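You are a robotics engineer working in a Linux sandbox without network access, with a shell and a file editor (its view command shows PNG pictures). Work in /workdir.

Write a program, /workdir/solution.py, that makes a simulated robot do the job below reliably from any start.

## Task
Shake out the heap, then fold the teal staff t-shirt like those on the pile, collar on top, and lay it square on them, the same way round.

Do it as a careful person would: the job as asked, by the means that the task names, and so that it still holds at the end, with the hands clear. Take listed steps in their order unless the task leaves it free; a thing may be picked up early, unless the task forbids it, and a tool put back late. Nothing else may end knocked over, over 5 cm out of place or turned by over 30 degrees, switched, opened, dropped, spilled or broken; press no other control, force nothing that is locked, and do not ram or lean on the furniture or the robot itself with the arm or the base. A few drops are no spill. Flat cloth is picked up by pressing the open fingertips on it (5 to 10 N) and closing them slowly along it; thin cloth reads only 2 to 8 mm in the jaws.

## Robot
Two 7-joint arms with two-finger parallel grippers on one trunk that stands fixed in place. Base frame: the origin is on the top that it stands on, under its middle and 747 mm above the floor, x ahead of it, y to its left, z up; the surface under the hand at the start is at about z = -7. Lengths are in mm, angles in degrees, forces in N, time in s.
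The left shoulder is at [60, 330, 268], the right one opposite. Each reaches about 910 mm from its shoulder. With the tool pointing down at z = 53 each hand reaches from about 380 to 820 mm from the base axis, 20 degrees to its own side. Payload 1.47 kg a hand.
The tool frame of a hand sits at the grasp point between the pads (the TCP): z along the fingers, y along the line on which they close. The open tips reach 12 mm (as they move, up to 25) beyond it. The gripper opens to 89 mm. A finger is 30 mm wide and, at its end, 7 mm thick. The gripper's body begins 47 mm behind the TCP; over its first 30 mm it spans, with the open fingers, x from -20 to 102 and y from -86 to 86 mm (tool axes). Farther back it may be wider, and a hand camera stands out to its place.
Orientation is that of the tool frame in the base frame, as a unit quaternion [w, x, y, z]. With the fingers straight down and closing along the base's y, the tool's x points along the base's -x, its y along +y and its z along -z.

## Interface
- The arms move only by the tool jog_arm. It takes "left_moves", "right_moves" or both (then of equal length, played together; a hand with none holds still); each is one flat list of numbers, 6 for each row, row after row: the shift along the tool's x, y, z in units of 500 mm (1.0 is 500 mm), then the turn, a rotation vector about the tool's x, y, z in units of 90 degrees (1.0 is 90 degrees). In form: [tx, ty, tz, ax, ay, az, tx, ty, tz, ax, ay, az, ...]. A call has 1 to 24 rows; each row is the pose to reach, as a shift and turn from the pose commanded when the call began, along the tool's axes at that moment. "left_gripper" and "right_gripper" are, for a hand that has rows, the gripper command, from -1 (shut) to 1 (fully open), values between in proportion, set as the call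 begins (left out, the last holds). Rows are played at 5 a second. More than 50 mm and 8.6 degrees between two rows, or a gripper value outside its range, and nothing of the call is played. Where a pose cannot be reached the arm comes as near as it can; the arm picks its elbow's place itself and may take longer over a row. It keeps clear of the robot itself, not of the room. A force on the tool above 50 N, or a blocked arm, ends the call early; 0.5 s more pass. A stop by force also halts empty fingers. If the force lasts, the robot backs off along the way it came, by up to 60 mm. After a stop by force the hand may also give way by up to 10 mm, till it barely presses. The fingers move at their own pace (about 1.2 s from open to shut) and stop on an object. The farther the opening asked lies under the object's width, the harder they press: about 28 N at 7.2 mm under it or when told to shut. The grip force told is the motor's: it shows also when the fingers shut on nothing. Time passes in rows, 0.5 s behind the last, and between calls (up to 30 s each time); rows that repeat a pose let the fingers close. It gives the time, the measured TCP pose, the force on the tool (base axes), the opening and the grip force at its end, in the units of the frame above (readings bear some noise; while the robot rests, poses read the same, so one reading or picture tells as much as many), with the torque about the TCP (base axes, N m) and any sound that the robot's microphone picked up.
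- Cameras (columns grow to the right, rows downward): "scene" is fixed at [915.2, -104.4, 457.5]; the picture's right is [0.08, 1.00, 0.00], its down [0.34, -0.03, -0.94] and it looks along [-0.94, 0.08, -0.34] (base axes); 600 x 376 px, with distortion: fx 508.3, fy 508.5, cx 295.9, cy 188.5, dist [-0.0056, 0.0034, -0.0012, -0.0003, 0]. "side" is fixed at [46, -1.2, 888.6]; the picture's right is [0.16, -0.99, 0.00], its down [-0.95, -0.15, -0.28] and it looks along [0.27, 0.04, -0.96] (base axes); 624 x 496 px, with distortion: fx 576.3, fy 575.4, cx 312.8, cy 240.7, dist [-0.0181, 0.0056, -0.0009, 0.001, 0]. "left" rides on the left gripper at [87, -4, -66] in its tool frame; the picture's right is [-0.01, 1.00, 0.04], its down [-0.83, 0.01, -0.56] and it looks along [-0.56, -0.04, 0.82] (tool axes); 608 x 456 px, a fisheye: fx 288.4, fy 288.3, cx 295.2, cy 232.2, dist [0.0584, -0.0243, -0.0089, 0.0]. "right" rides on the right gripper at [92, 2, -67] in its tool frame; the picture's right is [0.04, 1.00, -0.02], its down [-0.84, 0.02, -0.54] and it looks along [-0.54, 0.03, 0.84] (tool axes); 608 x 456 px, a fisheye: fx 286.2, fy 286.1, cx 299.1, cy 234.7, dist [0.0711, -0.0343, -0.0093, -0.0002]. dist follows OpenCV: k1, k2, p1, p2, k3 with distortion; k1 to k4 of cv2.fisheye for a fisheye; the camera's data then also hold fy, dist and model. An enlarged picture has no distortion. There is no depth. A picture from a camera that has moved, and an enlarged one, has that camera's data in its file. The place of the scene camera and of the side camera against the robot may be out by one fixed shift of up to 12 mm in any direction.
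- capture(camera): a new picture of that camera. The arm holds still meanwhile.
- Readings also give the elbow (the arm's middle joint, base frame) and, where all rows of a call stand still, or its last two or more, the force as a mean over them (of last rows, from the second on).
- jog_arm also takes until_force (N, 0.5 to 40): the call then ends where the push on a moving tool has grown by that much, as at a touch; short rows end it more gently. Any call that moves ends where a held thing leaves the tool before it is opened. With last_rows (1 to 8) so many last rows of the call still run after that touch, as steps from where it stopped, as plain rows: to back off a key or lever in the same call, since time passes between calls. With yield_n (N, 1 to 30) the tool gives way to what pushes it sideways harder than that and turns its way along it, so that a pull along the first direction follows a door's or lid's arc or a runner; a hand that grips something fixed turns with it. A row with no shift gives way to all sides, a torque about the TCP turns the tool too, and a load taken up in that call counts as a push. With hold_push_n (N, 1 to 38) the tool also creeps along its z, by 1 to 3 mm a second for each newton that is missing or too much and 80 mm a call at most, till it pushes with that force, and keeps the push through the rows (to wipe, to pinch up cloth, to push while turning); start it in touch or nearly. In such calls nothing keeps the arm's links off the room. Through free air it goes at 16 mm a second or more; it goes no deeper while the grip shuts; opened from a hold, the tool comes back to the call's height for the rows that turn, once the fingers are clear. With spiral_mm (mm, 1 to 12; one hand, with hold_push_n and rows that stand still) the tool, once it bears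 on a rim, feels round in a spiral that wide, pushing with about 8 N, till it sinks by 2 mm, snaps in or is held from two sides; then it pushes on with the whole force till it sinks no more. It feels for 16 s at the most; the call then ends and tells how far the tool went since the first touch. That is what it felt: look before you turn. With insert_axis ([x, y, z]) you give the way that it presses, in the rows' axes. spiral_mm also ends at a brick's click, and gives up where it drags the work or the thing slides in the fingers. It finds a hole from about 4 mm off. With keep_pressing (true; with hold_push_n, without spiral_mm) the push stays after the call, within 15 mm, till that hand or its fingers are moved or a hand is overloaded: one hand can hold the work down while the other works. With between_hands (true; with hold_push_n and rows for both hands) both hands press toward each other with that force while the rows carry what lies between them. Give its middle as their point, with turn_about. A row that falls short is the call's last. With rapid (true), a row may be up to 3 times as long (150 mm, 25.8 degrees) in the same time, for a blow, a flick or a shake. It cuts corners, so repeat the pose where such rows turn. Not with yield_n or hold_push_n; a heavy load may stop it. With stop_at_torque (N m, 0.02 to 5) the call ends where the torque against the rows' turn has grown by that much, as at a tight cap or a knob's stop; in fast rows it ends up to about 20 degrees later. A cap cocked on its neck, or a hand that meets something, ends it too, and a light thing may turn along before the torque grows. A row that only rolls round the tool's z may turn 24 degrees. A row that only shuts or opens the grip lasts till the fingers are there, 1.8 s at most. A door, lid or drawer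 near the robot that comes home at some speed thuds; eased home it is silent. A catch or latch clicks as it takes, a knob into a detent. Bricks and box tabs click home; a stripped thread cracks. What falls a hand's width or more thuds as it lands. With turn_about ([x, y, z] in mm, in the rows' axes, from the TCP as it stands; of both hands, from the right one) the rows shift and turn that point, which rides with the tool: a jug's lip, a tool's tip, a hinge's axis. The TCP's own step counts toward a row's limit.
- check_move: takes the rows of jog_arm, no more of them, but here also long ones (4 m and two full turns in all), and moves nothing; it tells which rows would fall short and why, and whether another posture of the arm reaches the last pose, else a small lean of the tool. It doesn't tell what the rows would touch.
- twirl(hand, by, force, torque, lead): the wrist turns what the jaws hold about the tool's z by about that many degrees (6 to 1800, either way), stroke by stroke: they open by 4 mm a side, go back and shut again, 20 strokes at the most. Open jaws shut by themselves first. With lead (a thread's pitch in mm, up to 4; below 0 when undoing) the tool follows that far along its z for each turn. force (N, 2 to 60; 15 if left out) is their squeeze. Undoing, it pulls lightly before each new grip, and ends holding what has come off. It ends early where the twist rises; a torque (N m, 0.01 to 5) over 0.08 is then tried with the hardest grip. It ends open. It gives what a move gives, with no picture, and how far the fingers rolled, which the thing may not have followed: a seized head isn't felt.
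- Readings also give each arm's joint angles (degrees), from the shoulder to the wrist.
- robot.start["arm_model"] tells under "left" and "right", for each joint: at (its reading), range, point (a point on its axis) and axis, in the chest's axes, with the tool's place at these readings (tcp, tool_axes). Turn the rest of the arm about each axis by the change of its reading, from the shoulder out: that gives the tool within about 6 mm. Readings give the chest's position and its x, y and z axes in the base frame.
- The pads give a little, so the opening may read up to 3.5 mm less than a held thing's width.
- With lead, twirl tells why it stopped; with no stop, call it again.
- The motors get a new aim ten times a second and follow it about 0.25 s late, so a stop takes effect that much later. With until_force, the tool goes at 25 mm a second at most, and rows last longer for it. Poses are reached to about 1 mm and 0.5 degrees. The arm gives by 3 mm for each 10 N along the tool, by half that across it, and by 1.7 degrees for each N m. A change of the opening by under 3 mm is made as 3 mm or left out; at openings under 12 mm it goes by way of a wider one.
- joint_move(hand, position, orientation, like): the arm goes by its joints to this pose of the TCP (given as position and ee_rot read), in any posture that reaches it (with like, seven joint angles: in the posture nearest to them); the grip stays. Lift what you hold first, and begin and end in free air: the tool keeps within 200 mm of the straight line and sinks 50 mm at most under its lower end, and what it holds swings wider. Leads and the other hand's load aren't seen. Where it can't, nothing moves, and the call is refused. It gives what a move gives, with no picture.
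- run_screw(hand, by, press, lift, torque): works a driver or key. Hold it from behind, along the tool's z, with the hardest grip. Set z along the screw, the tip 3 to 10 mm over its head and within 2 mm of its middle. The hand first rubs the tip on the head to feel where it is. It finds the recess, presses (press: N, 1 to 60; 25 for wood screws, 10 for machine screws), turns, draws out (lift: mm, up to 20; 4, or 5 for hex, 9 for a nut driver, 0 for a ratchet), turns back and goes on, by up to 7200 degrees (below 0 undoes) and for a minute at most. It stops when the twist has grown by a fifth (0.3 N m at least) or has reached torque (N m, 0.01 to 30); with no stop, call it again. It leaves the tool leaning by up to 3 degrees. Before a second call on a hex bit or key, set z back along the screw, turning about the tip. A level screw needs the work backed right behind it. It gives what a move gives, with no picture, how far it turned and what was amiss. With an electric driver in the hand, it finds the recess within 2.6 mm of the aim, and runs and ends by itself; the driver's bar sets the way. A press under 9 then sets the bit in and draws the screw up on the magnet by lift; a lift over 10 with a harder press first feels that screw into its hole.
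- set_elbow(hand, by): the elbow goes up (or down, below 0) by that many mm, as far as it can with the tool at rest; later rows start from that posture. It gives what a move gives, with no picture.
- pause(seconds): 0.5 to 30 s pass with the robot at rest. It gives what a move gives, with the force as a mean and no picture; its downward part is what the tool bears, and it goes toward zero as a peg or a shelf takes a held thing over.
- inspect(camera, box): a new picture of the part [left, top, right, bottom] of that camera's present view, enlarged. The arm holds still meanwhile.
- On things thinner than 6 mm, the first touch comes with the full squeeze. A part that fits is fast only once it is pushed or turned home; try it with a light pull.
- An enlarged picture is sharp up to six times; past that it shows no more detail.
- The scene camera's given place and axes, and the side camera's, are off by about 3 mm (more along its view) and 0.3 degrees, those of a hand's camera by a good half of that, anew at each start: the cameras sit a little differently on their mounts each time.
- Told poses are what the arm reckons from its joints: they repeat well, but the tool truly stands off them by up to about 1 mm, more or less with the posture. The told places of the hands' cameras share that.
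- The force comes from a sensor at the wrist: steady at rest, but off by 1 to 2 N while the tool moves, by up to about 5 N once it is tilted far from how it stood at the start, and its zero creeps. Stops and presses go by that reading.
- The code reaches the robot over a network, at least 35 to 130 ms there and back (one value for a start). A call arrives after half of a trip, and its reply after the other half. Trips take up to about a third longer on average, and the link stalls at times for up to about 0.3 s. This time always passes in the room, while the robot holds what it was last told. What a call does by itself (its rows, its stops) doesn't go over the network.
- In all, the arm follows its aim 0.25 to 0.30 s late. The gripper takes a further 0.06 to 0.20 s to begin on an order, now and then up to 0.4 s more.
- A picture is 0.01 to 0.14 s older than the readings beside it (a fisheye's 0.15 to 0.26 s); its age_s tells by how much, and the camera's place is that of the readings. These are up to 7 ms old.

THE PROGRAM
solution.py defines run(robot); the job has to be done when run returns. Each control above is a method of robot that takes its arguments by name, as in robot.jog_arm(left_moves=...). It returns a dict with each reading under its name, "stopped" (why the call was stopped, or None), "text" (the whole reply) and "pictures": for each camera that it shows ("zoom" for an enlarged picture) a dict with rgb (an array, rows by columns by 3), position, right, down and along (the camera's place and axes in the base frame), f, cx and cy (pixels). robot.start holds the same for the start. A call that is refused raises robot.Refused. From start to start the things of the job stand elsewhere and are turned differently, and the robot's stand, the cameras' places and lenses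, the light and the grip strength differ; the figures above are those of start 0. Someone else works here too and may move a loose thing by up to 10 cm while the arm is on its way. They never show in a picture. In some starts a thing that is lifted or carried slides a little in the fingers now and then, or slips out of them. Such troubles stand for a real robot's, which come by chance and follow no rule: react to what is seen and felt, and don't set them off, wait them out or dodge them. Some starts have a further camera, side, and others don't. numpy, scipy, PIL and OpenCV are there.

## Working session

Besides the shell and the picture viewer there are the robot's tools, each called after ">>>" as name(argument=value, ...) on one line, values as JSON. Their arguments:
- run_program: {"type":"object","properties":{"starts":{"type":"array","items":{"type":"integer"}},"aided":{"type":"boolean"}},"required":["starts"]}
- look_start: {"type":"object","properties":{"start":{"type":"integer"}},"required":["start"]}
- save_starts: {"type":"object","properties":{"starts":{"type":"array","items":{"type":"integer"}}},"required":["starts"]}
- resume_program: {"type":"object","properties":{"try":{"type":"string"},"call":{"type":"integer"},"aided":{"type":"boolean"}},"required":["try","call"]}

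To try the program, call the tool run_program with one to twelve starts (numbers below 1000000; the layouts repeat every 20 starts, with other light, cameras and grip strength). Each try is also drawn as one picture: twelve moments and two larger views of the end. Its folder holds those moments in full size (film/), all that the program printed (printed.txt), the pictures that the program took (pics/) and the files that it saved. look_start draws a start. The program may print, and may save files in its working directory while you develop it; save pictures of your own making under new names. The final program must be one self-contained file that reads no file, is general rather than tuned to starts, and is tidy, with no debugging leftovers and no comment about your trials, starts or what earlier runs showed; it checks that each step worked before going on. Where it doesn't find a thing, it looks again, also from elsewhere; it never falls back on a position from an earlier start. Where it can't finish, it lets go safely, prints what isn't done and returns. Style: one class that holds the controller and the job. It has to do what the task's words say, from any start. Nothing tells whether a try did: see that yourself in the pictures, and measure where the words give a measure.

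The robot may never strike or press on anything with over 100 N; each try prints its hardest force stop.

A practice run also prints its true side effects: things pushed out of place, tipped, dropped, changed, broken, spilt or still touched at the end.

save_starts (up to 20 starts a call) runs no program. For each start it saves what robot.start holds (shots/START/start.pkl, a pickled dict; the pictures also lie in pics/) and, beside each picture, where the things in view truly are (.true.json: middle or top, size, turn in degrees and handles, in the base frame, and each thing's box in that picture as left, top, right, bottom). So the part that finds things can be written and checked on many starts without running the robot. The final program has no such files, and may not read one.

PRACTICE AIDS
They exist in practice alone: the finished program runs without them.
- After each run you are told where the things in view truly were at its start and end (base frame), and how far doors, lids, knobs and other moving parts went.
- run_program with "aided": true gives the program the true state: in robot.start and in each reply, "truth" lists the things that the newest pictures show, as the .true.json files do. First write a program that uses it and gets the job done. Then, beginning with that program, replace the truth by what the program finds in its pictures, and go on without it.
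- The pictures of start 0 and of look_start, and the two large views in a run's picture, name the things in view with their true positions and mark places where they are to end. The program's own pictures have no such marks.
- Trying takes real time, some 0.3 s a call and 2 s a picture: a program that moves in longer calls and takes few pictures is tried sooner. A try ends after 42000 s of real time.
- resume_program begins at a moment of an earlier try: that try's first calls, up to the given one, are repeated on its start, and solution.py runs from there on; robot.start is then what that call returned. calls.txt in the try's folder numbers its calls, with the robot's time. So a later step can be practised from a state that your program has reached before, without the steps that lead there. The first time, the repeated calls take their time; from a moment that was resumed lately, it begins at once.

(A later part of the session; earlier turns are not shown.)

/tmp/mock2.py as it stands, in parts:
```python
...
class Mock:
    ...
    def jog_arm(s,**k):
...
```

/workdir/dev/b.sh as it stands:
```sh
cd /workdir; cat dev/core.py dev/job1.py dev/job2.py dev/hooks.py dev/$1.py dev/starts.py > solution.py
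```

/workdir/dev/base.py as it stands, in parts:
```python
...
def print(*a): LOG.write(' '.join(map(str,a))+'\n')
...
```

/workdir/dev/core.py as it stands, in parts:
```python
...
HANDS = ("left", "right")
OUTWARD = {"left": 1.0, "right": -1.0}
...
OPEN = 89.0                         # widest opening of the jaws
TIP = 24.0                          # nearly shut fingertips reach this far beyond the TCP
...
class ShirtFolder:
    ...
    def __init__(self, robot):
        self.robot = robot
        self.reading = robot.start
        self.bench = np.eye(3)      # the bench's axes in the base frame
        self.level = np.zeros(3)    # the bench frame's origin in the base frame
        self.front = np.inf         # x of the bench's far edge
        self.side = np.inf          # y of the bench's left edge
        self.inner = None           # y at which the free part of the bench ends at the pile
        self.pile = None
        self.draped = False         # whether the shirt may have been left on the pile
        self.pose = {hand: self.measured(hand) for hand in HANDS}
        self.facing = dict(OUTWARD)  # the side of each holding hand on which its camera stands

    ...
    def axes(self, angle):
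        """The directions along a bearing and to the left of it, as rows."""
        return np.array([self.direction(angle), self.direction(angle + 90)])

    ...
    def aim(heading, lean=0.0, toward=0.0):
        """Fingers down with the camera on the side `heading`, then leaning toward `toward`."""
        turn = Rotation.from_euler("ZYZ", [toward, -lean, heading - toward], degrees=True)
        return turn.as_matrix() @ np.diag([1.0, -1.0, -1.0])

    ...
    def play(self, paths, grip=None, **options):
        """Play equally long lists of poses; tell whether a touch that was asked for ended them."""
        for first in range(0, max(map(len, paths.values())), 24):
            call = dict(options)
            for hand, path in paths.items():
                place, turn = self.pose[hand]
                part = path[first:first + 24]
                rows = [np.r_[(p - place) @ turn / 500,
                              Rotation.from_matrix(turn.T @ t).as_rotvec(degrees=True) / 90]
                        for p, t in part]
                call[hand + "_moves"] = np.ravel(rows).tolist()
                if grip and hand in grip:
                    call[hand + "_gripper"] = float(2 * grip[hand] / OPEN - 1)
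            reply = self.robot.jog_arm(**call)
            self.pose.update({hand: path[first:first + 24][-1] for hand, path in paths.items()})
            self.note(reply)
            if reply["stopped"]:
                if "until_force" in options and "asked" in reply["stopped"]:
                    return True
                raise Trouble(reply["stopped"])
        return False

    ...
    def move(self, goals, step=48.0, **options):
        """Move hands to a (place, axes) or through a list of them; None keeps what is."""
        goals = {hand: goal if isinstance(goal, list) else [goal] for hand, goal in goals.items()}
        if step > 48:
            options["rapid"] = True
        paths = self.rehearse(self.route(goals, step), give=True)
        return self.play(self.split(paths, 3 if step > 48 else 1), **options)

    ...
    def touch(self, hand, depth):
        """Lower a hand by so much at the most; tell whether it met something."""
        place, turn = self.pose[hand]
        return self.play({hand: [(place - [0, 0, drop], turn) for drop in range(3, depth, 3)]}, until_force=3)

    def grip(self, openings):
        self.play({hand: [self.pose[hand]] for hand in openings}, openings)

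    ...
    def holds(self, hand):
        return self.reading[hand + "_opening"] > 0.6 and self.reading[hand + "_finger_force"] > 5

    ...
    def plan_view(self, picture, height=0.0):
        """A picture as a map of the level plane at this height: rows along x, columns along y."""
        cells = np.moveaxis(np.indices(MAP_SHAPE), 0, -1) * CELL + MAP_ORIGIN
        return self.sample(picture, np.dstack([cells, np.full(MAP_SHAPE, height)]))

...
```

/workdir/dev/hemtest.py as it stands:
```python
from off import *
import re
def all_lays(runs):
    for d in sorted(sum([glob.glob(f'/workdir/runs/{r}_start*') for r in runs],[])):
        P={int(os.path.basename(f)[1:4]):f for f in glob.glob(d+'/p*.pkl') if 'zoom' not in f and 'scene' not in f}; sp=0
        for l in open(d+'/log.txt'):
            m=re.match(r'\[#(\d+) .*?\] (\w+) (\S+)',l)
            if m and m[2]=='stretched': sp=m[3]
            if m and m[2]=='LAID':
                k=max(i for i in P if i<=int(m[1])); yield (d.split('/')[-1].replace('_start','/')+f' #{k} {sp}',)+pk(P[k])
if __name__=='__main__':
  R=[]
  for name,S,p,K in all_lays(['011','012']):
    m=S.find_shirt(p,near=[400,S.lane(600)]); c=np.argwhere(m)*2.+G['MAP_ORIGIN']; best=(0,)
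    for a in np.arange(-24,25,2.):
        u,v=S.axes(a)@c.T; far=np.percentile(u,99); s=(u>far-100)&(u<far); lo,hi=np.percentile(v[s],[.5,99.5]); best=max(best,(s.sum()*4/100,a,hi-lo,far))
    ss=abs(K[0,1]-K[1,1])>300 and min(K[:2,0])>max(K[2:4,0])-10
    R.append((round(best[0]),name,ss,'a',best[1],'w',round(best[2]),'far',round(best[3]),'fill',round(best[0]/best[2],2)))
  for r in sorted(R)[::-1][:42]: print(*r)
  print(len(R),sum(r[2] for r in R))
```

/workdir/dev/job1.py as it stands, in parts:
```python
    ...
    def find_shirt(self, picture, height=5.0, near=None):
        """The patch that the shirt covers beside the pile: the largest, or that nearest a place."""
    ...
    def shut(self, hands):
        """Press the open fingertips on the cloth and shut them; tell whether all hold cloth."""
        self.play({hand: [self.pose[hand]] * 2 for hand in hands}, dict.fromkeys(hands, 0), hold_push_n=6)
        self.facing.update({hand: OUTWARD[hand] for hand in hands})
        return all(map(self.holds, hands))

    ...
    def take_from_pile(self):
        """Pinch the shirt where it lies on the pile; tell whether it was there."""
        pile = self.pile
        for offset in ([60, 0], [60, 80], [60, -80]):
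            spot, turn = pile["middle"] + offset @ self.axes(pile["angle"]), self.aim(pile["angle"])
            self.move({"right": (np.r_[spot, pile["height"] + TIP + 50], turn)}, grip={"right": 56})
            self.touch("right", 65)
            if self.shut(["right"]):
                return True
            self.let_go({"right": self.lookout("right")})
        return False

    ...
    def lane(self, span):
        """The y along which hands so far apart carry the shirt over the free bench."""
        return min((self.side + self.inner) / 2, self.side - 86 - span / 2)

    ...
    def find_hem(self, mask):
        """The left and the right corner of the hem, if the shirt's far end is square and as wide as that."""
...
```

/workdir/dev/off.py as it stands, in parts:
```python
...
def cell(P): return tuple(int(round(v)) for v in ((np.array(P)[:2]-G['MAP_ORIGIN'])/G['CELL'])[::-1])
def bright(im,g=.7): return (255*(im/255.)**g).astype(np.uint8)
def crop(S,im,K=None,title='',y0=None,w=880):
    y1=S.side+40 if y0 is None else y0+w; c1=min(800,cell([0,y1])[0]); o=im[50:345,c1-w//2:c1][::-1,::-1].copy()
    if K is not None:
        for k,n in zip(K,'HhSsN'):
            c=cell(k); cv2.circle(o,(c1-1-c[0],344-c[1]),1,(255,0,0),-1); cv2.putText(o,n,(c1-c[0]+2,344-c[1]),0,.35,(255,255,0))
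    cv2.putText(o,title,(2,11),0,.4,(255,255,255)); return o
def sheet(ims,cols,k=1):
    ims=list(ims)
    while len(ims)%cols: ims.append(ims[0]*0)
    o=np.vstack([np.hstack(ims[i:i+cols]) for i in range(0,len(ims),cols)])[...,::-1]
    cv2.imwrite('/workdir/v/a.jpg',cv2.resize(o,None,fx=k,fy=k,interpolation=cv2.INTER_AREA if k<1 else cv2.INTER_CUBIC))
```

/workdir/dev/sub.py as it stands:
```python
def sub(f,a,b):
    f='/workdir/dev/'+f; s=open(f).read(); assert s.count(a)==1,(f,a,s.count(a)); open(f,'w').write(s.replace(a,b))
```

>>> run_program(starts=[0,9,10,11,17,16,3,19,13,14,18,6], aided=true)

```text
start 0: the program ran to its end; ended at 96 s after 35 calls; force stops 0; side effects: none; picture: runs/014_start0/film.png
truly, at the start (base frame, mm): teal staff t-shirt middle [278.0, -43.0, 32.0], its own corners (two of the hem, then the upper outer ends) [[282.0, 49.0, -5.0], [319.0, -49.0, -5.0], [163.0, 23.0, 7.0], [355.0, 30.0, -6.0]], the middle of its top edge [271.0, -162.0, -2.0], 13% lying open; folded teal t-shirt middle [374.0, -372.0, 29.0]; folded teal t-shirt middle [379.0, -379.0, 11.0]; shirt board middle [378.0, -377.0, -3.0], turned 76.0 degrees
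truly, at the end (base frame, mm): teal staff t-shirt middle [278.0, -43.0, 32.0], its own corners (two of the hem, then the upper outer ends) [[282.0, 49.0, -5.0], [319.0, -49.0, -5.0], [163.0, 23.0, 7.0], [355.0, 30.0, -6.0]], the middle of its top edge [271.0, -162.0, -2.0], 13% lying open

start 9: the program ran to its end; ended at 80 s after 35 calls; force stops 0; side effects: none; picture: runs/014_start9/film.png
truly, at the start (base frame, mm): teal staff t-shirt middle [240.0, -63.0, 42.0], its own corners (two of the hem, then the upper outer ends) [[251.0, -156.0, 2.0], [222.0, -53.0, 0.0], [368.0, -139.0, 10.0], [183.0, -133.0, -1.0]], the middle of its top edge [268.0, 48.0, 3.0], 12% lying open; folded teal t-shirt middle [389.0, -449.0, 34.0]; folded teal t-shirt middle [396.0, -454.0, 15.0]; shirt board middle [394.0, -453.0, 2.0], turned 95.0 degrees
truly, at the end (base frame, mm): teal staff t-shirt middle [240.0, -63.0, 42.0], its own corners (two of the hem, then the upper outer ends) [[251.0, -156.0, 2.0], [222.0, -53.0, 0.0], [368.0, -139.0, 10.0], [183.0, -133.0, -1.0]], the middle of its top edge [268.0, 48.0, 3.0], 12% lying open

start 10: the program ran to its end; ended at 58 s after 24 calls; force stops 0; side effects: none; picture: runs/014_start10/film.png
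truly, at the start (base frame, mm): teal staff t-shirt middle [298.0, 110.0, 30.0], its own corners (two of the hem, then the upper outer ends) [[295.0, 205.0, -6.0], [237.0, 178.0, -8.0], [174.0, 190.0, 2.0], [360.0, 168.0, -8.0]], the middle of its top edge [258.0, -4.0, -5.0], 14% lying open; folded teal t-shirt middle [345.0, -224.0, 27.0]; folded teal t-shirt middle [350.0, -231.0, 8.0]; shirt board middle [349.0, -229.0, -5.0], turned 78.0 degrees
truly, at the end (base frame, mm): teal staff t-shirt middle [298.0, 110.0, 30.0], its own corners (two of the hem, then the upper outer ends) [[295.0, 205.0, -6.0], [237.0, 178.0, -8.0], [174.0, 190.0, 2.0], [360.0, 168.0, -8.0]], the middle of its top edge [258.0, -4.0, -5.0], 14% lying open; folded teal t-shirt middle [346.0, -224.0, 26.0]; folded teal t-shirt middle [351.0, -232.0, 8.0]; shirt board middle [349.0, -229.0, -5.0], turned 78.0 degrees; orange plug middle [213.0, -496.0, 2.0], turned 86.0 degrees; blue plug middle [185.0, -511.0, 2.0], turned 86.0 degrees; green plug middle [197.0, -530.0, 2.0], turned 86.0 degrees; yellow plug middle [160.0, -545.0, 2.0], turned 86.0 degrees; red plug middle [182.0, -565.0, 2.0], turned 86.0 degrees

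start 11: the program ran to its end; ended at 95 s after 35 calls; force stops 0; side effects: none; picture: runs/014_start11/film.png
truly, at the start (base frame, mm): teal staff t-shirt middle [293.0, 133.0, 41.0], its own corners (two of the hem, then the upper outer ends) [[289.0, 226.0, 1.0], [311.0, 121.0, -1.0], [171.0, 217.0, 9.0], [355.0, 199.0, -2.0]], the middle of its top edge [258.0, 25.0, 2.0], 12% lying open; folded teal t-shirt middle [373.0, -242.0, 33.0]; folded teal t-shirt middle [379.0, -248.0, 14.0]; shirt board middle [377.0, -246.0, 1.0], turned 87.0 degrees
truly, at the end (base frame, mm): teal staff t-shirt middle [293.0, 133.0, 41.0], its own corners (two of the hem, then the upper outer ends) [[289.0, 226.0, 1.0], [311.0, 121.0, -1.0], [171.0, 217.0, 9.0], [355.0, 199.0, -2.0]], the middle of its top edge [258.0, 25.0, 2.0], 12% lying open

start 17: the program ran to its end; ended at 79 s after 35 calls; force stops 0; side effects: none; picture: runs/014_start17/film.png
truly, at the start (base frame, mm): teal staff t-shirt middle [290.0, 122.0, 39.0], its own corners (two of the hem, then the upper outer ends) [[287.0, 216.0, -1.0], [307.0, 110.0, -3.0], [170.0, 209.0, 7.0], [353.0, 187.0, -4.0]], the middle of its top edge [252.0, 14.0, 0.0], 12% lying open; folded teal t-shirt middle [354.0, -255.0, 31.0]
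truly, at the end (base frame, mm): teal staff t-shirt middle [290.0, 122.0, 39.0], its own corners (two of the hem, then the upper outer ends) [[287.0, 216.0, -1.0], [307.0, 110.0, -3.0], [170.0, 209.0, 7.0], [353.0, 187.0, -4.0]], the middle of its top edge [252.0, 14.0, 0.0], 12% lying open

start 16: the program ran to its end; ended at 100 s after 36 calls; force stops 0; side effects: none; picture: runs/014_start16/film.png
truly, at the start (base frame, mm): teal staff t-shirt middle [283.0, 141.0, 32.0], its own corners (two of the hem, then the upper outer ends) [[266.0, 267.0, -4.0], [192.0, 215.0, -4.0], [154.0, 217.0, 3.0], [341.0, 210.0, -7.0]], the middle of its top edge [251.0, 27.0, -4.0], 13% lying open; folded teal t-shirt middle [350.0, -220.0, 28.0]; folded teal t-shirt middle [358.0, -223.0, 9.0]; shirt board middle [356.0, -222.0, -4.0], turned 110.0 degrees
truly, at the end (base frame, mm): teal staff t-shirt middle [283.0, 141.0, 32.0], its own corners (two of the hem, then the upper outer ends) [[266.0, 267.0, -4.0], [192.0, 215.0, -4.0], [154.0, 217.0, 3.0], [341.0, 210.0, -7.0]], the middle of its top edge [251.0, 27.0, -4.0], 13% lying open

start 3: the program ran to its end; ended at 92 s after 34 calls; force stops 0; side effects: none; picture: runs/014_start3/film.png
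truly, at the start (base frame, mm): teal staff t-shirt middle [299.0, 49.0, 32.0], its own corners (two of the hem, then the upper outer ends) [[298.0, 99.0, -6.0], [312.0, -7.0, -6.0], [167.0, 128.0, -6.0], [362.0, 66.0, -6.0]], the middle of its top edge [191.0, 17.0, -6.0], 14% lying open; folded teal t-shirt middle [333.0, -317.0, 29.0]; folded teal t-shirt middle [339.0, -323.0, 10.0]; shirt board middle [337.0, -321.0, -3.0], turned 88.0 degrees
truly, at the end (base frame, mm): teal staff t-shirt middle [299.0, 49.0, 32.0], its own corners (two of the hem, then the upper outer ends) [[298.0, 99.0, -6.0], [312.0, -7.0, -6.0], [167.0, 128.0, -6.0], [362.0, 66.0, -6.0]], the middle of its top edge [191.0, 17.0, -6.0], 14% lying open; folded teal t-shirt middle [335.0, -321.0, 27.0]; folded teal t-shirt middle [340.0, -324.0, 9.0]; shirt board middle [337.0, -321.0, -3.0], turned 88.0 degrees; orange plug middle [191.0, -591.0, 4.0], turned 84.0 degrees; blue plug middle [163.0, -606.0, 4.0], turned 84.0 degrees; green plug middle [174.0, -625.0, 4.0], turned 84.0 degrees; red plug middle [157.0, -660.0, 4.0], turned 84.0 degrees; yellow plug middle [136.0, -640.0, 4.0], turned 84.0 degrees; red plug middle [153.0, -702.0, 4.0], turned 84.0 degrees; green plug middle [162.0, -739.0, 4.0], turned 84.0 degrees; yellow plug middle [128.0, -717.0, 4.0], turned 84.0 degrees

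start 19: the program ran to its end; ended at 96 s after 35 calls; force stops 0; side effects: none; picture: runs/014_start19/film.png
truly, at the start (base frame, mm): teal staff t-shirt middle [241.0, 3.0, 38.0], its own corners (two of the hem, then the upper outer ends) [[246.0, -90.0, -2.0], [223.0, 14.0, -4.0], [364.0, -80.0, 6.0], [180.0, -64.0, -5.0]], the middle of its top edge [275.0, 112.0, -1.0], 12% lying open; folded teal t-shirt middle [351.0, -296.0, 30.0]; folded teal t-shirt middle [357.0, -302.0, 11.0]; shirt board middle [355.0, -300.0, -2.0], turned 90.0 degrees
truly, at the end (base frame, mm): teal staff t-shirt middle [241.0, 3.0, 38.0], its own corners (two of the hem, then the upper outer ends) [[246.0, -90.0, -2.0], [223.0, 14.0, -4.0], [364.0, -80.0, 6.0], [180.0, -64.0, -5.0]], the middle of its top edge [275.0, 112.0, -1.0], 12% lying open

start 13: the program ran to its end; ended at 99 s after 40 calls; force stops 0; side effects: none; picture: runs/014_start13/film.png
truly, at the start (base frame, mm): teal staff t-shirt middle [264.0, 192.0, 34.0], its own corners (two of the hem, then the upper outer ends) [[263.0, 269.0, -7.0], [284.0, 156.0, -6.0], [119.0, 181.0, -6.0], [331.0, 239.0, -8.0]], the middle of its top edge [230.0, 61.0, -4.0], 14% lying open; folded teal t-shirt middle [337.0, -201.0, 28.0]; folded teal t-shirt middle [343.0, -207.0, 9.0]; shirt board middle [342.0, -205.0, -4.0], turned 87.0 degrees
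truly, at the end (base frame, mm): teal staff t-shirt middle [264.0, 192.0, 34.0], its own corners (two of the hem, then the upper outer ends) [[263.0, 269.0, -7.0], [284.0, 156.0, -6.0], [119.0, 181.0, -6.0], [331.0, 239.0, -8.0]], the middle of its top edge [230.0, 61.0, -4.0], 14% lying open

start 14: the program ran to its end; ended at 93 s after 35 calls; force stops 0; side effects: none; picture: runs/014_start14/film.png
truly, at the start (base frame, mm): teal staff t-shirt middle [290.0, 120.0, 31.0], its own corners (two of the hem, then the upper outer ends) [[310.0, 212.0, -7.0], [247.0, 137.0, 10.0], [190.0, 206.0, 2.0], [373.0, 178.0, -8.0]], the middle of its top edge [263.0, 10.0, -5.0], 12% lying open; folded teal t-shirt middle [361.0, -254.0, 27.0]
truly, at the end (base frame, mm): teal staff t-shirt middle [290.0, 120.0, 31.0], its own corners (two of the hem, then the upper outer ends) [[310.0, 212.0, -7.0], [247.0, 137.0, 10.0], [190.0, 206.0, 2.0], [373.0, 178.0, -8.0]], the middle of its top edge [263.0, 10.0, -5.0], 12% lying open

start 18: the program ran to its end; ended at 97 s after 35 calls; force stops 0; side effects: none; picture: runs/014_start18/film.png
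truly, at the start (base frame, mm): teal staff t-shirt middle [235.0, 106.0, 36.0], its own corners (two of the hem, then the upper outer ends) [[243.0, 12.0, -4.0], [216.0, 116.0, -6.0], [360.0, 26.0, 4.0], [175.0, 37.0, -6.0]], the middle of its top edge [266.0, 215.0, -3.0], 12% lying open; folded teal t-shirt middle [347.0, -244.0, 29.0]; folded teal t-shirt middle [353.0, -250.0, 10.0]; shirt board middle [351.0, -248.0, -3.0], turned 89.0 degrees
truly, at the end (base frame, mm): teal staff t-shirt middle [235.0, 106.0, 36.0], its own corners (two of the hem, then the upper outer ends) [[243.0, 12.0, -4.0], [216.0, 116.0, -6.0], [360.0, 26.0, 4.0], [175.0, 37.0, -6.0]], the middle of its top edge [266.0, 215.0, -3.0], 12% lying open

start 6: the program ran to its end; ended at 94 s after 35 calls; force stops 0; side effects: none; picture: runs/014_start6/film.png
truly, at the start (base frame, mm): teal staff t-shirt middle [288.0, 114.0, 37.0], its own corners (two of the hem, then the upper outer ends) [[286.0, 208.0, -3.0], [305.0, 102.0, -5.0], [168.0, 203.0, 5.0], [352.0, 178.0, -5.0]], the middle of its top edge [249.0, 7.0, -2.0], 12% lying open; folded teal t-shirt middle [362.0, -224.0, 30.0]; folded teal t-shirt middle [368.0, -230.0, 11.0]; shirt board middle [367.0, -228.0, -2.0], turned 88.0 degrees
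truly, at the end (base frame, mm): teal staff t-shirt middle [288.0, 114.0, 37.0], its own corners (two of the hem, then the upper outer ends) [[286.0, 208.0, -3.0], [305.0, 102.0, -5.0], [168.0, 203.0, 5.0], [352.0, 178.0, -5.0]], the middle of its top edge [249.0, 7.0, -2.0], 12% lying open
```

```bash
cd /workdir; for n in 0 9 16 10; do echo == $n; cut -c1-150 runs/014_start$n/log.txt | grep -v HHSS; done; for n in 11 17 3 19 13 14 18 6; do echo == $n; grep -E "middle|PILE|Trouble|seam|STOP|DONE|infeas" runs/014_start$n/log.txt | cut -c1-150; done
```

```text
== 0
610.0 382.0 -188 [ 0.  0. -6.] {'middle': [370.3, -384.0], 'angle': -14.8, 'length': 338.0, 'width': 266.3, 'fill': 0.9, 'height': 45.0}
[#8 23s t=21] mv L[325,152,190] F[0.2,-0.2,0.2] o0.0 R[549,72,192] F[-0.3,0.0,0.1] o0.0
   q [ 21. -20.  11. 143.   4.  69.  12.] [32. 38. 13. 71. -9. 72. 63.] 
ff 22.7
[#9 31s t=26] mv L[306,-250,547] F[-0.4,0.5,0.0] o0.0 R[515,-327,557] F[0.0,0.2,0.0] o0.0
   q [35. -0. 22. 90. 42. 48. 28.] [  1.   4.   2.  60.  -0. 104.  16.] 
[#13 48s t=37] mv L[313,-236,87] F[0.2,-0.1,-0.3] o0.0 R[531,-290,83] F[-0.3,-0.2,0.4] o0.0
   q [ 20.  36.  44. 118.  22.   9.  19.] [ 18.  34.   6. 100. -39.  80.  56.] 
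[#14 52s t=40] mv L[313,-236,86] F[0.2,-0.0,-0.1] o28.1 R[531,-288,84] F[-0.6,0.3,0.4] o28.1
   q [ 21.  36.  43. 118.  21.  10.  20.] [ 18.  34.   6. 100. -39.  80.  56.] 
[#15 56s t=43] mv L[324,-94,302] F[0.2,-0.0,-0.1] o28.1 R[449,-384,490] F[-0.4,0.2,0.2] o28.1
   q [-13. -21.  52. 126.  57.  62.   0.] [  4. -12.  -8.  89.  -1.  97.  -6.] 
[#17 59s t=46] mv L[450,97,490] F[0.2,0.3,0.2] o88.8 R[449,-384,489] F[-0.2,0.0,0.3] o88.8
   q [30. -4.  1. 80. -3. 99. 33.] [  4. -12.  -8.  89.  -1.  97.  -6.] 
[#17 59s t=46] DRAPED x L[450,97,490] F[0.2,0.3,0.2] o88.8 R[449,-384,489] F[-0.2,0.0,0.3] o88.8
[#20 65s t=46] Trouble('the shirt sticks out beyond the pile') L[450,97,490] F[0.2,0.3,0.2] o88.8 R[449,-384,489] F[-0.2,0.0,0.3] o88.8
[#23 106s t=57] pinched L[450,97,490] F[-0.1,0.3,0.0] o88.8 R[431,-398,49] F[-0.6,-1.0,5.1] o0.0
   ff 0.0 16.0
[#28 186s t=74] pinched L[450,97,490] F[0.0,0.1,0.2] o88.8 R[452,-321,48] F[-1.0,-1.6,5.9] o0.0
   ff 0.1 3.8
[#33 273s t=92] pinched L[450,97,490] F[0.1,0.2,0.3] o88.8 R[412,-475,48] F[-0.8,1.5,5.9] o0.0
   ff 0.1 14.3
[#35 299s t=96] PILEPINCH False L[450,97,490] F[0.3,-0.0,0.3] o88.8 R[446,-385,484] F[-0.9,-0.3,-0.3] o88.3
[#35 299s t=96] END L[450,97,490] F[0.3,-0.0,0.3] o88.8 R[446,-385,484] F[-0.9,-0.3,-0.3] o88.3
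== 9
602.0 394.0 -283 [ 0.  0. -1.] {'middle': [390.4, -451.8], 'angle': 5.4, 'length': 334.2, 'width': 262.9, 'fill': 0.9, 'height': 45.0}
[#8 19s t=20] mv L[324,57,190] F[0.2,-0.1,0.1] o0.0 R[547,-22,190] F[-0.0,-0.2,-0.2] o0.0
   q [ 28. -17.  17. 140.   6.  56.  22.] [25. 24. 11. 91. -5. 65. 55.] 
ff 21.5
[#9 27s t=26] mv L[283,-341,538] F[0.6,-0.0,-0.2] o0.0 R[502,-344,556] F[0.7,0.2,0.2] o0.0
   q [39. 12. 42. 96. 49. -8. 34.] [ -0. -10.  -3.  79.   7.  91. -10.] 
   infeasible (26,)
   infeasible (26,)
   infeasible (26,)
   infeasible (26,)
   infeasible (26,)
   infeasible (26,)
[#13 46s t=37] mv L[286,-331,84] F[0.8,0.2,-0.7] o0.0 R[506,-310,84] F[0.1,-0.1,-0.6] o0.0
   q [ 52.  41.  25. 105.  41.  -8.  30.] [ 19.  20.   4. 122. -51.  64.  50.] 
[#14 49s t=40] mv L[285,-331,84] F[0.5,-0.0,-0.1] o28.0 R[506,-310,84] F[-0.0,-0.1,-0.4] o28.0
   q [ 53.  41.  25. 105.  41.  -8.  30.] [ 19.  20.   4. 122. -51.  64.  50.] 
[#15 52s t=43] mv L[279,-184,296] F[0.5,0.4,-0.7] o28.0 R[450,-452,491] F[0.2,-0.0,-0.2] o28.0
   q [ 38.  -8.  27. 130.  45.  21.  36.] [  5. -10. -18.  84.  -2.  99. -15.] 
[#17 55s t=47] mv L[450,56,490] F[0.8,0.1,0.1] o88.8 R[450,-452,490] F[0.5,-0.1,-0.1] o88.3
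   q [ 23.   2.  14.  72.  -4. 101.  37.] [  5. -10. -18.  84.  -2.  99. -15.] 
[#17 55s t=47] DRAPED x L[450,56,490] F[0.8,0.1,0.1] o88.8 R[450,-452,490] F[0.5,-0.1,-0.1] o88.3
[#20 58s t=47] Trouble('the shirt sticks out beyond the pile') L[450,56,490] F[0.8,0.1,0.1] o88.8 R[450,-452,490] F[0.5,-0.1,-0.1] o88.3
[#23 109s t=60] pinched L[450,56,490] F[0.7,0.1,0.2] o88.8 R[450,-447,47] F[-0.3,-0.6,5.8] o0.0
   ff 0.0 13.8
[#28 172s t=74] pinched L[450,56,490] F[0.7,0.1,0.3] o88.8 R[443,-367,51] F[-0.1,-0.5,5.7] o4.0
   ff 0.1 20.0
[#28 172s t=74] PILEPINCH True L[450,56,490] F[0.7,0.1,0.3] o88.8 R[443,-367,51] F[-0.1,-0.5,5.7] o4.0
[#32 187s t=75] lifted L[450,56,490] F[0.7,0.1,0.2] o88.8 R[442,-367,98] F[0.2,-0.6,-0.9] o3.5
   q [ 23.   2.  14.  72.  -4. 101.  37.] [  6.  -2. -10. 143.  -1.  39. -10.]
[#35 220s t=80] END L[450,56,490] F[0.4,0.2,0.1] o88.8 R[451,-452,489] F[0.1,-0.3,0.0] o88.8
== 16
604.0 578.0 -16 [ 0.  0. -7.] {'middle': [359.9, -223.4], 'angle': 19.3, 'length': 335.6, 'width': 268.4, 'fill': 1.0, 'height': 45.0}
[#8 21s t=20] mv L[325,324,190] F[-0.1,0.4,-1.1] o0.0 R[550,244,192] F[0.6,0.6,0.2] o0.0
   q [  8. -20.  -7. 143.  -2.  79. -17.] [ 42.  50.  15.  57. -14.  56.  75.] 
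ff 22.9
[#9 29s t=26] mv L[237,-153,551] F[-1.7,-0.8,-0.9] o0.0 R[447,-100,555] F[0.3,0.4,-0.2] o0.0
   q [  8. -31.  42. 104.  39.  58.  65.] [15. -5. 13. 72.  5. 97.  9.] 
[#14 45s t=38] mv L[230,-133,88] F[-1.0,-0.3,-0.7] o0.0 R[438,-54,82] F[-0.1,-0.9,2.0] o0.0
   q [ 68.  10.   2. 148.  -1.  -7.  90.] [ 37.  33.  18. 105. -45.  80.  59.] 
[#15 49s t=40] mv L[229,-133,88] F[-1.0,-0.4,-0.5] o28.1 R[438,-55,83] F[0.2,-1.0,2.1] o28.1
   q [ 67.  10.   2. 148.  -1.  -7.  90.] [ 38.  33.  18. 105. -46.  81.  59.] 
[#16 53s t=43] mv L[219,-1,309] F[-0.9,-0.3,-0.5] o28.1 R[449,-222,487] F[-0.1,-0.1,-0.1] o28.1
   q [ 73. -46.  -9. 153.  -6.  43.  88.] [ 15. -12.   2.  89.  -1.  97.  16.] 
[#18 57s t=48] mv L[450,281,490] F[0.2,-0.2,0.1] o88.3 R[449,-224,488] F[0.0,0.1,0.4] o88.8
   q [  7. -15.   0.  92.  -1.  98.   7.] [ 15. -12.   2.  89.  -1.  97.  16.] 
[#18 57s t=48] DRAPED x L[450,281,490] F[0.2,-0.2,0.1] o88.3 R[449,-224,488] F[0.0,0.1,0.4] o88.8
[#21 59s t=48] Trouble('the shirt sticks out beyond the pile') L[450,281,490] F[0.2,-0.2,0.1] o88.3 R[449,-224,488] F[0.0,0.1,0.4] o88.8
[#24 114s t=61] pinched L[450,281,490] F[0.1,-0.1,0.2] o88.3 R[417,-203,48] F[-0.4,0.3,6.2] o0.0
   ff 0.2 11.8
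[#29 195s t=79] pinched L[450,281,490] F[0.2,-0.2,0.2] o88.3 R[393,-127,48] F[0.2,-0.7,6.4] o0.0
   ff 0.0 10.9
[#34 272s t=96] pinched L[450,281,490] F[0.3,-0.1,0.1] o88.3 R[445,-277,50] F[-0.6,0.2,6.1] o0.0
   ff 0.1 11.0
[#36 292s t=100] PILEPINCH False L[450,281,490] F[0.3,-0.1,0.2] o88.3 R[448,-225,487] F[0.1,0.2,0.3] o88.8
[#36 292s t=100] END L[450,281,490] F[0.3,-0.1,0.2] o88.3 R[448,-225,487] F[0.1,0.2,0.3] o88.8
== 10
608.0 568.0 -26 [ 0.  0. -8.] {'middle': [378.0, -200.5], 'angle': -7.0, 'length': 335.4, 'width': 265.5, 'fill': 0.9, 'height': 45.0}
[#8 22s t=21] mv L[325,314,190] F[-0.0,0.1,0.1] o0.0 R[547,232,189] F[0.1,-0.1,-0.3] o0.0
   q [ 11. -20.  -3. 142.  -1.  73. -15.] [ 37.  48.  17.  59. -15.  62.  76.] 
ff 17.2
[#9 27s t=25] mv L[299,-80,551] F[0.1,0.1,-0.4] o0.0 R[514,-126,558] F[0.0,0.0,0.0] o0.0
   q [ 22. -17.  18.  97.  44.  76.  28.] [ 10.   5.  13.  59.  -1. 104.  33.] 
[#13 43s t=36] mv L[301,-64,89] F[0.1,0.1,0.0] o0.0 R[521,-87,83] F[0.1,-0.1,0.0] o0.0
   q [ 43.   9.  15. 139.  56.  20.  -5.] [ 27.  45.  15.  83. -36.  94.  64.] 
[#14 45s t=37] mv L[301,-64,89] F[0.1,0.2,-0.1] o27.9 R[522,-88,83] F[0.1,-0.2,-0.1] o27.9
   q [ 43.   9.  15. 139.  56.  20.  -5.] [ 27.  45.  15.  83. -36.  94.  63.] 
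[#15 48s t=40] mv L[306,69,310] F[-0.2,-0.0,-0.2] o27.9 R[451,-198,491] F[0.3,0.4,-0.1] o27.9
   q [ 34. -29.  -0. 137.  29.  65.  12.] [  8. -15.   7.  91.  -1.  98.  18.] 
[#17 52s t=44] mv L[450,271,490] F[-0.2,-0.0,-0.1] o88.7 R[451,-198,490] F[-0.1,0.1,-0.1] o88.7
   q [ 13. -10.  -0.  87.  -1.  97.   9.] [  8. -15.   6.  91.  -1.  98.  18.] 
[#17 52s t=44] DRAPED x L[450,271,490] F[-0.2,-0.0,-0.1] o88.7 R[451,-198,490] F[-0.1,0.1,-0.1] o88.7
[#20 55s t=44] Trouble('the shirt sticks out beyond the pile') L[450,271,490] F[-0.2,-0.0,-0.1] o88.7 R[451,-198,490] F[-0.1,0.1,-0.1] o88.7
[#23 113s t=57] pinched L[450,271,490] F[-0.2,-0.0,0.1] o88.7 R[437,-210,51] F[-0.2,-0.0,5.7] o3.7
   ff 0.1 12.1
[#23 113s t=57] PILEPINCH True L[450,271,490] F[-0.2,-0.0,0.1] o88.7 R[437,-210,51] F[-0.2,-0.0,5.7] o3.7
  STOP stopped in row 2 (right hand): the held thing left the tool; the commanded pose is now the measured one
[('run', 1173), ('job', 1191), ('move', 305), ('play', 1179), ('play', 237)]
[#24 121s t=58] Trouble('stopped in row 2 (right hand): the held thing left the tool; the commanded pose is now the measured one') L[450,271,490] F[-0
== 11
606.0 586.0 -75 [ 0.  0. -2.] {'middle': [394.7, -229.9], 'angle': 0.6, 'length': 336.0, 'width': 266.4, 'fill': 0.9, 'height': 45.0}
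[#20 50s t=41] Trouble('the shirt sticks out beyond the pile') L[450,256,490] F[0.1,0.3,-0.2] o88.9 R[449,-227,490] F[-0.3,-0.8,0.2] o88.9
[#35 262s t=95] PILEPINCH False L[450,256,490] F[0.1,0.0,-0.1] o88.9 R[446,-232,484] F[0.0,-0.8,-0.8] o88.9
== 17
602.0 582.0 -77 [ 0.  0. -4.] {'middle': [382.4, -233.9], 'angle': -1.2, 'length': 335.6, 'width': 265.1, 'fill': 0.9, 'height': 45.0}
[#20 55s t=45] Trouble('the shirt sticks out beyond the pile') L[450,252,490] F[0.1,0.4,0.1] o88.8 R[450,-234,490] F[0.2,-0.4,0.4] o88.8
[#28 171s t=73] PILEPINCH True L[450,252,490] F[-0.1,0.8,0.1] o88.8 R[446,-154,51] F[0.2,0.0,5.6] o3.2
== 3
614.0 474.0 -111 [ 0.  0. -6.] {'middle': [373.8, -278.3], 'angle': 5.0, 'length': 335.4, 'width': 262.5, 'fill': 0.9, 'height': 45.0}
[#20 61s t=43] Trouble('the shirt sticks out beyond the pile') L[450,181,490] F[-0.2,-0.4,-0.1] o88.4 R[450,-279,490] F[0.0,0.0,-0.1] o88.4
[#33 309s t=91] PILEPINCH True L[450,181,490] F[-0.0,-0.6,0.0] o88.4 R[443,-352,49] F[-0.2,-0.7,5.8] o4.3
  STOP stopped in row 2 (right hand): the held thing left the tool; the commanded pose is now the measured one
[#34 317s t=92] Trouble('stopped in row 2 (right hand): the held thing left the tool; the commanded pose is now the measured one') L[450,181,490] F[0.
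== 19
604.0 468.0 -126 [ 0.  0. -5.] {'middle': [373.3, -285.9], 'angle': 2.5, 'length': 336.0, 'width': 264.2, 'fill': 0.9, 'height': 45.0}
[#20 53s t=44] Trouble('the shirt sticks out beyond the pile') L[450,171,490] F[0.1,-0.2,-0.2] o88.7 R[450,-286,490] F[-0.4,-0.1,-0.6] o88.7
[#35 286s t=96] PILEPINCH False L[450,171,490] F[0.0,-0.1,-0.4] o88.7 R[450,-287,486] F[-0.5,0.1,-0.3] o88.4
== 13
578.0 634.0 -28 [ 0.  0. -7.] {'middle': [362.8, -184.6], 'angle': 0.5, 'length': 336.1, 'width': 268.7, 'fill': 0.9, 'height': 45.0}
[#20 63s t=47] Trouble('the shirt sticks out beyond the pile') L[450,303,490] F[0.1,0.0,0.1] o88.8 R[450,-185,490] F[0.2,0.0,0.3] o88.8
[#33 270s t=93] PILEPINCH True L[450,303,490] F[0.1,-0.1,0.2] o88.8 R[426,-264,50] F[-0.2,-0.8,4.5] o2.7
== 14
610.0 590.0 -58 [ 0.  0. -8.] {'middle': [393.9, -215.1], 'angle': -1.4, 'length': 337.8, 'width': 265.8, 'fill': 0.9, 'height': 45.0}
[#20 62s t=43] Trouble('the shirt sticks out beyond the pile') L[450,266,490] F[-0.2,-0.3,0.0] o88.8 R[450,-215,490] F[0.1,0.3,-0.6] o88.4
[#35 296s t=93] PILEPINCH False L[450,266,490] F[-0.1,-0.2,-0.2] o88.8 R[447,-216,487] F[0.2,0.2,-0.6] o88.4
== 18
600.0 558.0 -95 [ 0.  0. -6.] {'middle': [360.9, -248.7], 'angle': 0.3, 'length': 335.1, 'width': 265.4, 'fill': 0.9, 'height': 45.0}
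[#20 62s t=45] Trouble('the shirt sticks out beyond the pile') L[450,232,490] F[0.3,0.1,-0.5] o88.7 R[450,-248,490] F[-0.3,-0.1,0.1] o88.7
[#35 311s t=97] PILEPINCH False L[450,232,490] F[0.2,0.2,-0.6] o88.7 R[447,-248,488] F[-0.3,-0.2,0.0] o88.4
== 6
594.0 580.0 -33 [ 0.  0. -5.] {'middle': [392.9, -198.0], 'angle': 3.6, 'length': 336.7, 'width': 267.3, 'fill': 0.9, 'height': 45.0}
[#20 57s t=42] Trouble('the shirt sticks out beyond the pile') L[450,274,490] F[-0.3,-0.0,-0.3] o88.8 R[450,-198,490] F[-0.1,0.1,0.0] o88.8
[#35 303s t=94] PILEPINCH False L[450,274,490] F[0.1,0.0,-0.6] o88.8 R[449,-198,486] F[-0.4,0.1,0.5] o88.8
```

```bash
cd /workdir/dev && python - <<'EOF'
from sub import sub
sub('core.py','''        self.facing = dict(OUTWARD)  # the side''','''        self.jaws = dict.fromkeys(HANDS, OPEN)  # the openings last asked for
        self.facing = dict(OUTWARD)  # the side''')
sub('core.py','''            reply = self.robot.jog_arm(**call)
''','''            reply = self.robot.jog_arm(**call)
            self.jaws.update(grip or {})
''')
sub('core.py','''return self.reading[hand + "_opening"] > 0.6 and self.reading[hand + "_finger_force"] > 5''','''return self.jaws[hand] == 0 and self.reading[hand + "_opening"] > 0.6''')
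sub('job1.py','''        """Pinch the shirt where it lies on the pile; tell whether it was there."""
        pile = self.pile
        for offset in ([60, 0], [60, 80], [60, -80]):
            spot, turn = pile["middle"] + offset @ self.axes(pile["angle"]), self.aim(pile["angle"])
            self.move({"right": (np.r_[spot, pile["height"] + TIP + 50], turn)}, grip={"right": 56})
            self.touch("right", 65)
            if self.shut(["right"]):
                return True
''','''        """Pinch the shirt where it bulges above the pile's top; tell whether it was there."""
        pile = self.pile
        for across, depth in ((0, 0), (70, 4), (-70, 8)):
            spot = pile["middle"] + [120, across] @ self.axes(pile["angle"])
            self.move({"right": [(np.r_[spot, pile["height"] + TIP + above], self.aim(pile["angle"]))
                                 for above in (60, -depth)]}, grip={"right": 56})
            self.grip({"right": 0})
            if self.holds("right"):
                return True
''')
EOF
sh b.sh full; cat > /tmp/t.py <<'EOF'
import sys; sys.path.insert(0,'/workdir/dev')
from hemtest import *
ims=[]
for name,S,p,K in all_lays(['011','012']):
    m=S.find_shirt(p,near=[400,S.lane(600)]); h=S.find_hem(m)
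    ss=abs(K[0,1]-K[1,1])>300 and min(K[:2,0])>max(K[2:4,0])-10
    if h is not None or ss:
        e=None if h is None else [round(min(np.linalg.norm(K[:2,:2]-c,axis=1))) for c in h]
        print(name,ss,e); im=bright(S.plan_view(p,5))
        for c in ([] if h is None else h): cv2.circle(im,cell(c),4,(255,0,255),1)
        ims.append(crop(S,im,K,name))
sheet(ims,5,.8)
EOF
python /tmp/t.py
```

```text
011/12 #45 659 True [16, 8]
011/19 #44 472 True [17, 19]
011/3 #54 607 True [6, 3]
011/4 #37 682 True [5, 16]
011/8 #67 467 True None
012/20 #46 585 True [8, 29]
012/20 #97 443 True [52, 34]
012/21 #45 575 True [8, 15]
012/22 #57 631 True [29, 17]
012/23 #56 623 True [38, 25]
012/23 #87 682 True [7, 71]
012/24 #67 610 True [6, 27]
012/25 #51 589 True [47, 42]
012/25 #82 576 True [7, 35]
012/27 #93 588 True [30, 4]
012/28 #89 571 True [30, 19]
012/32 #45 670 True [14, 26]
012/35 #66 604 True [26, 14]
012/36 #44 517 True None
012/36 #76 682 True [21, 33]
012/39 #44 591 True [10, 27]
```

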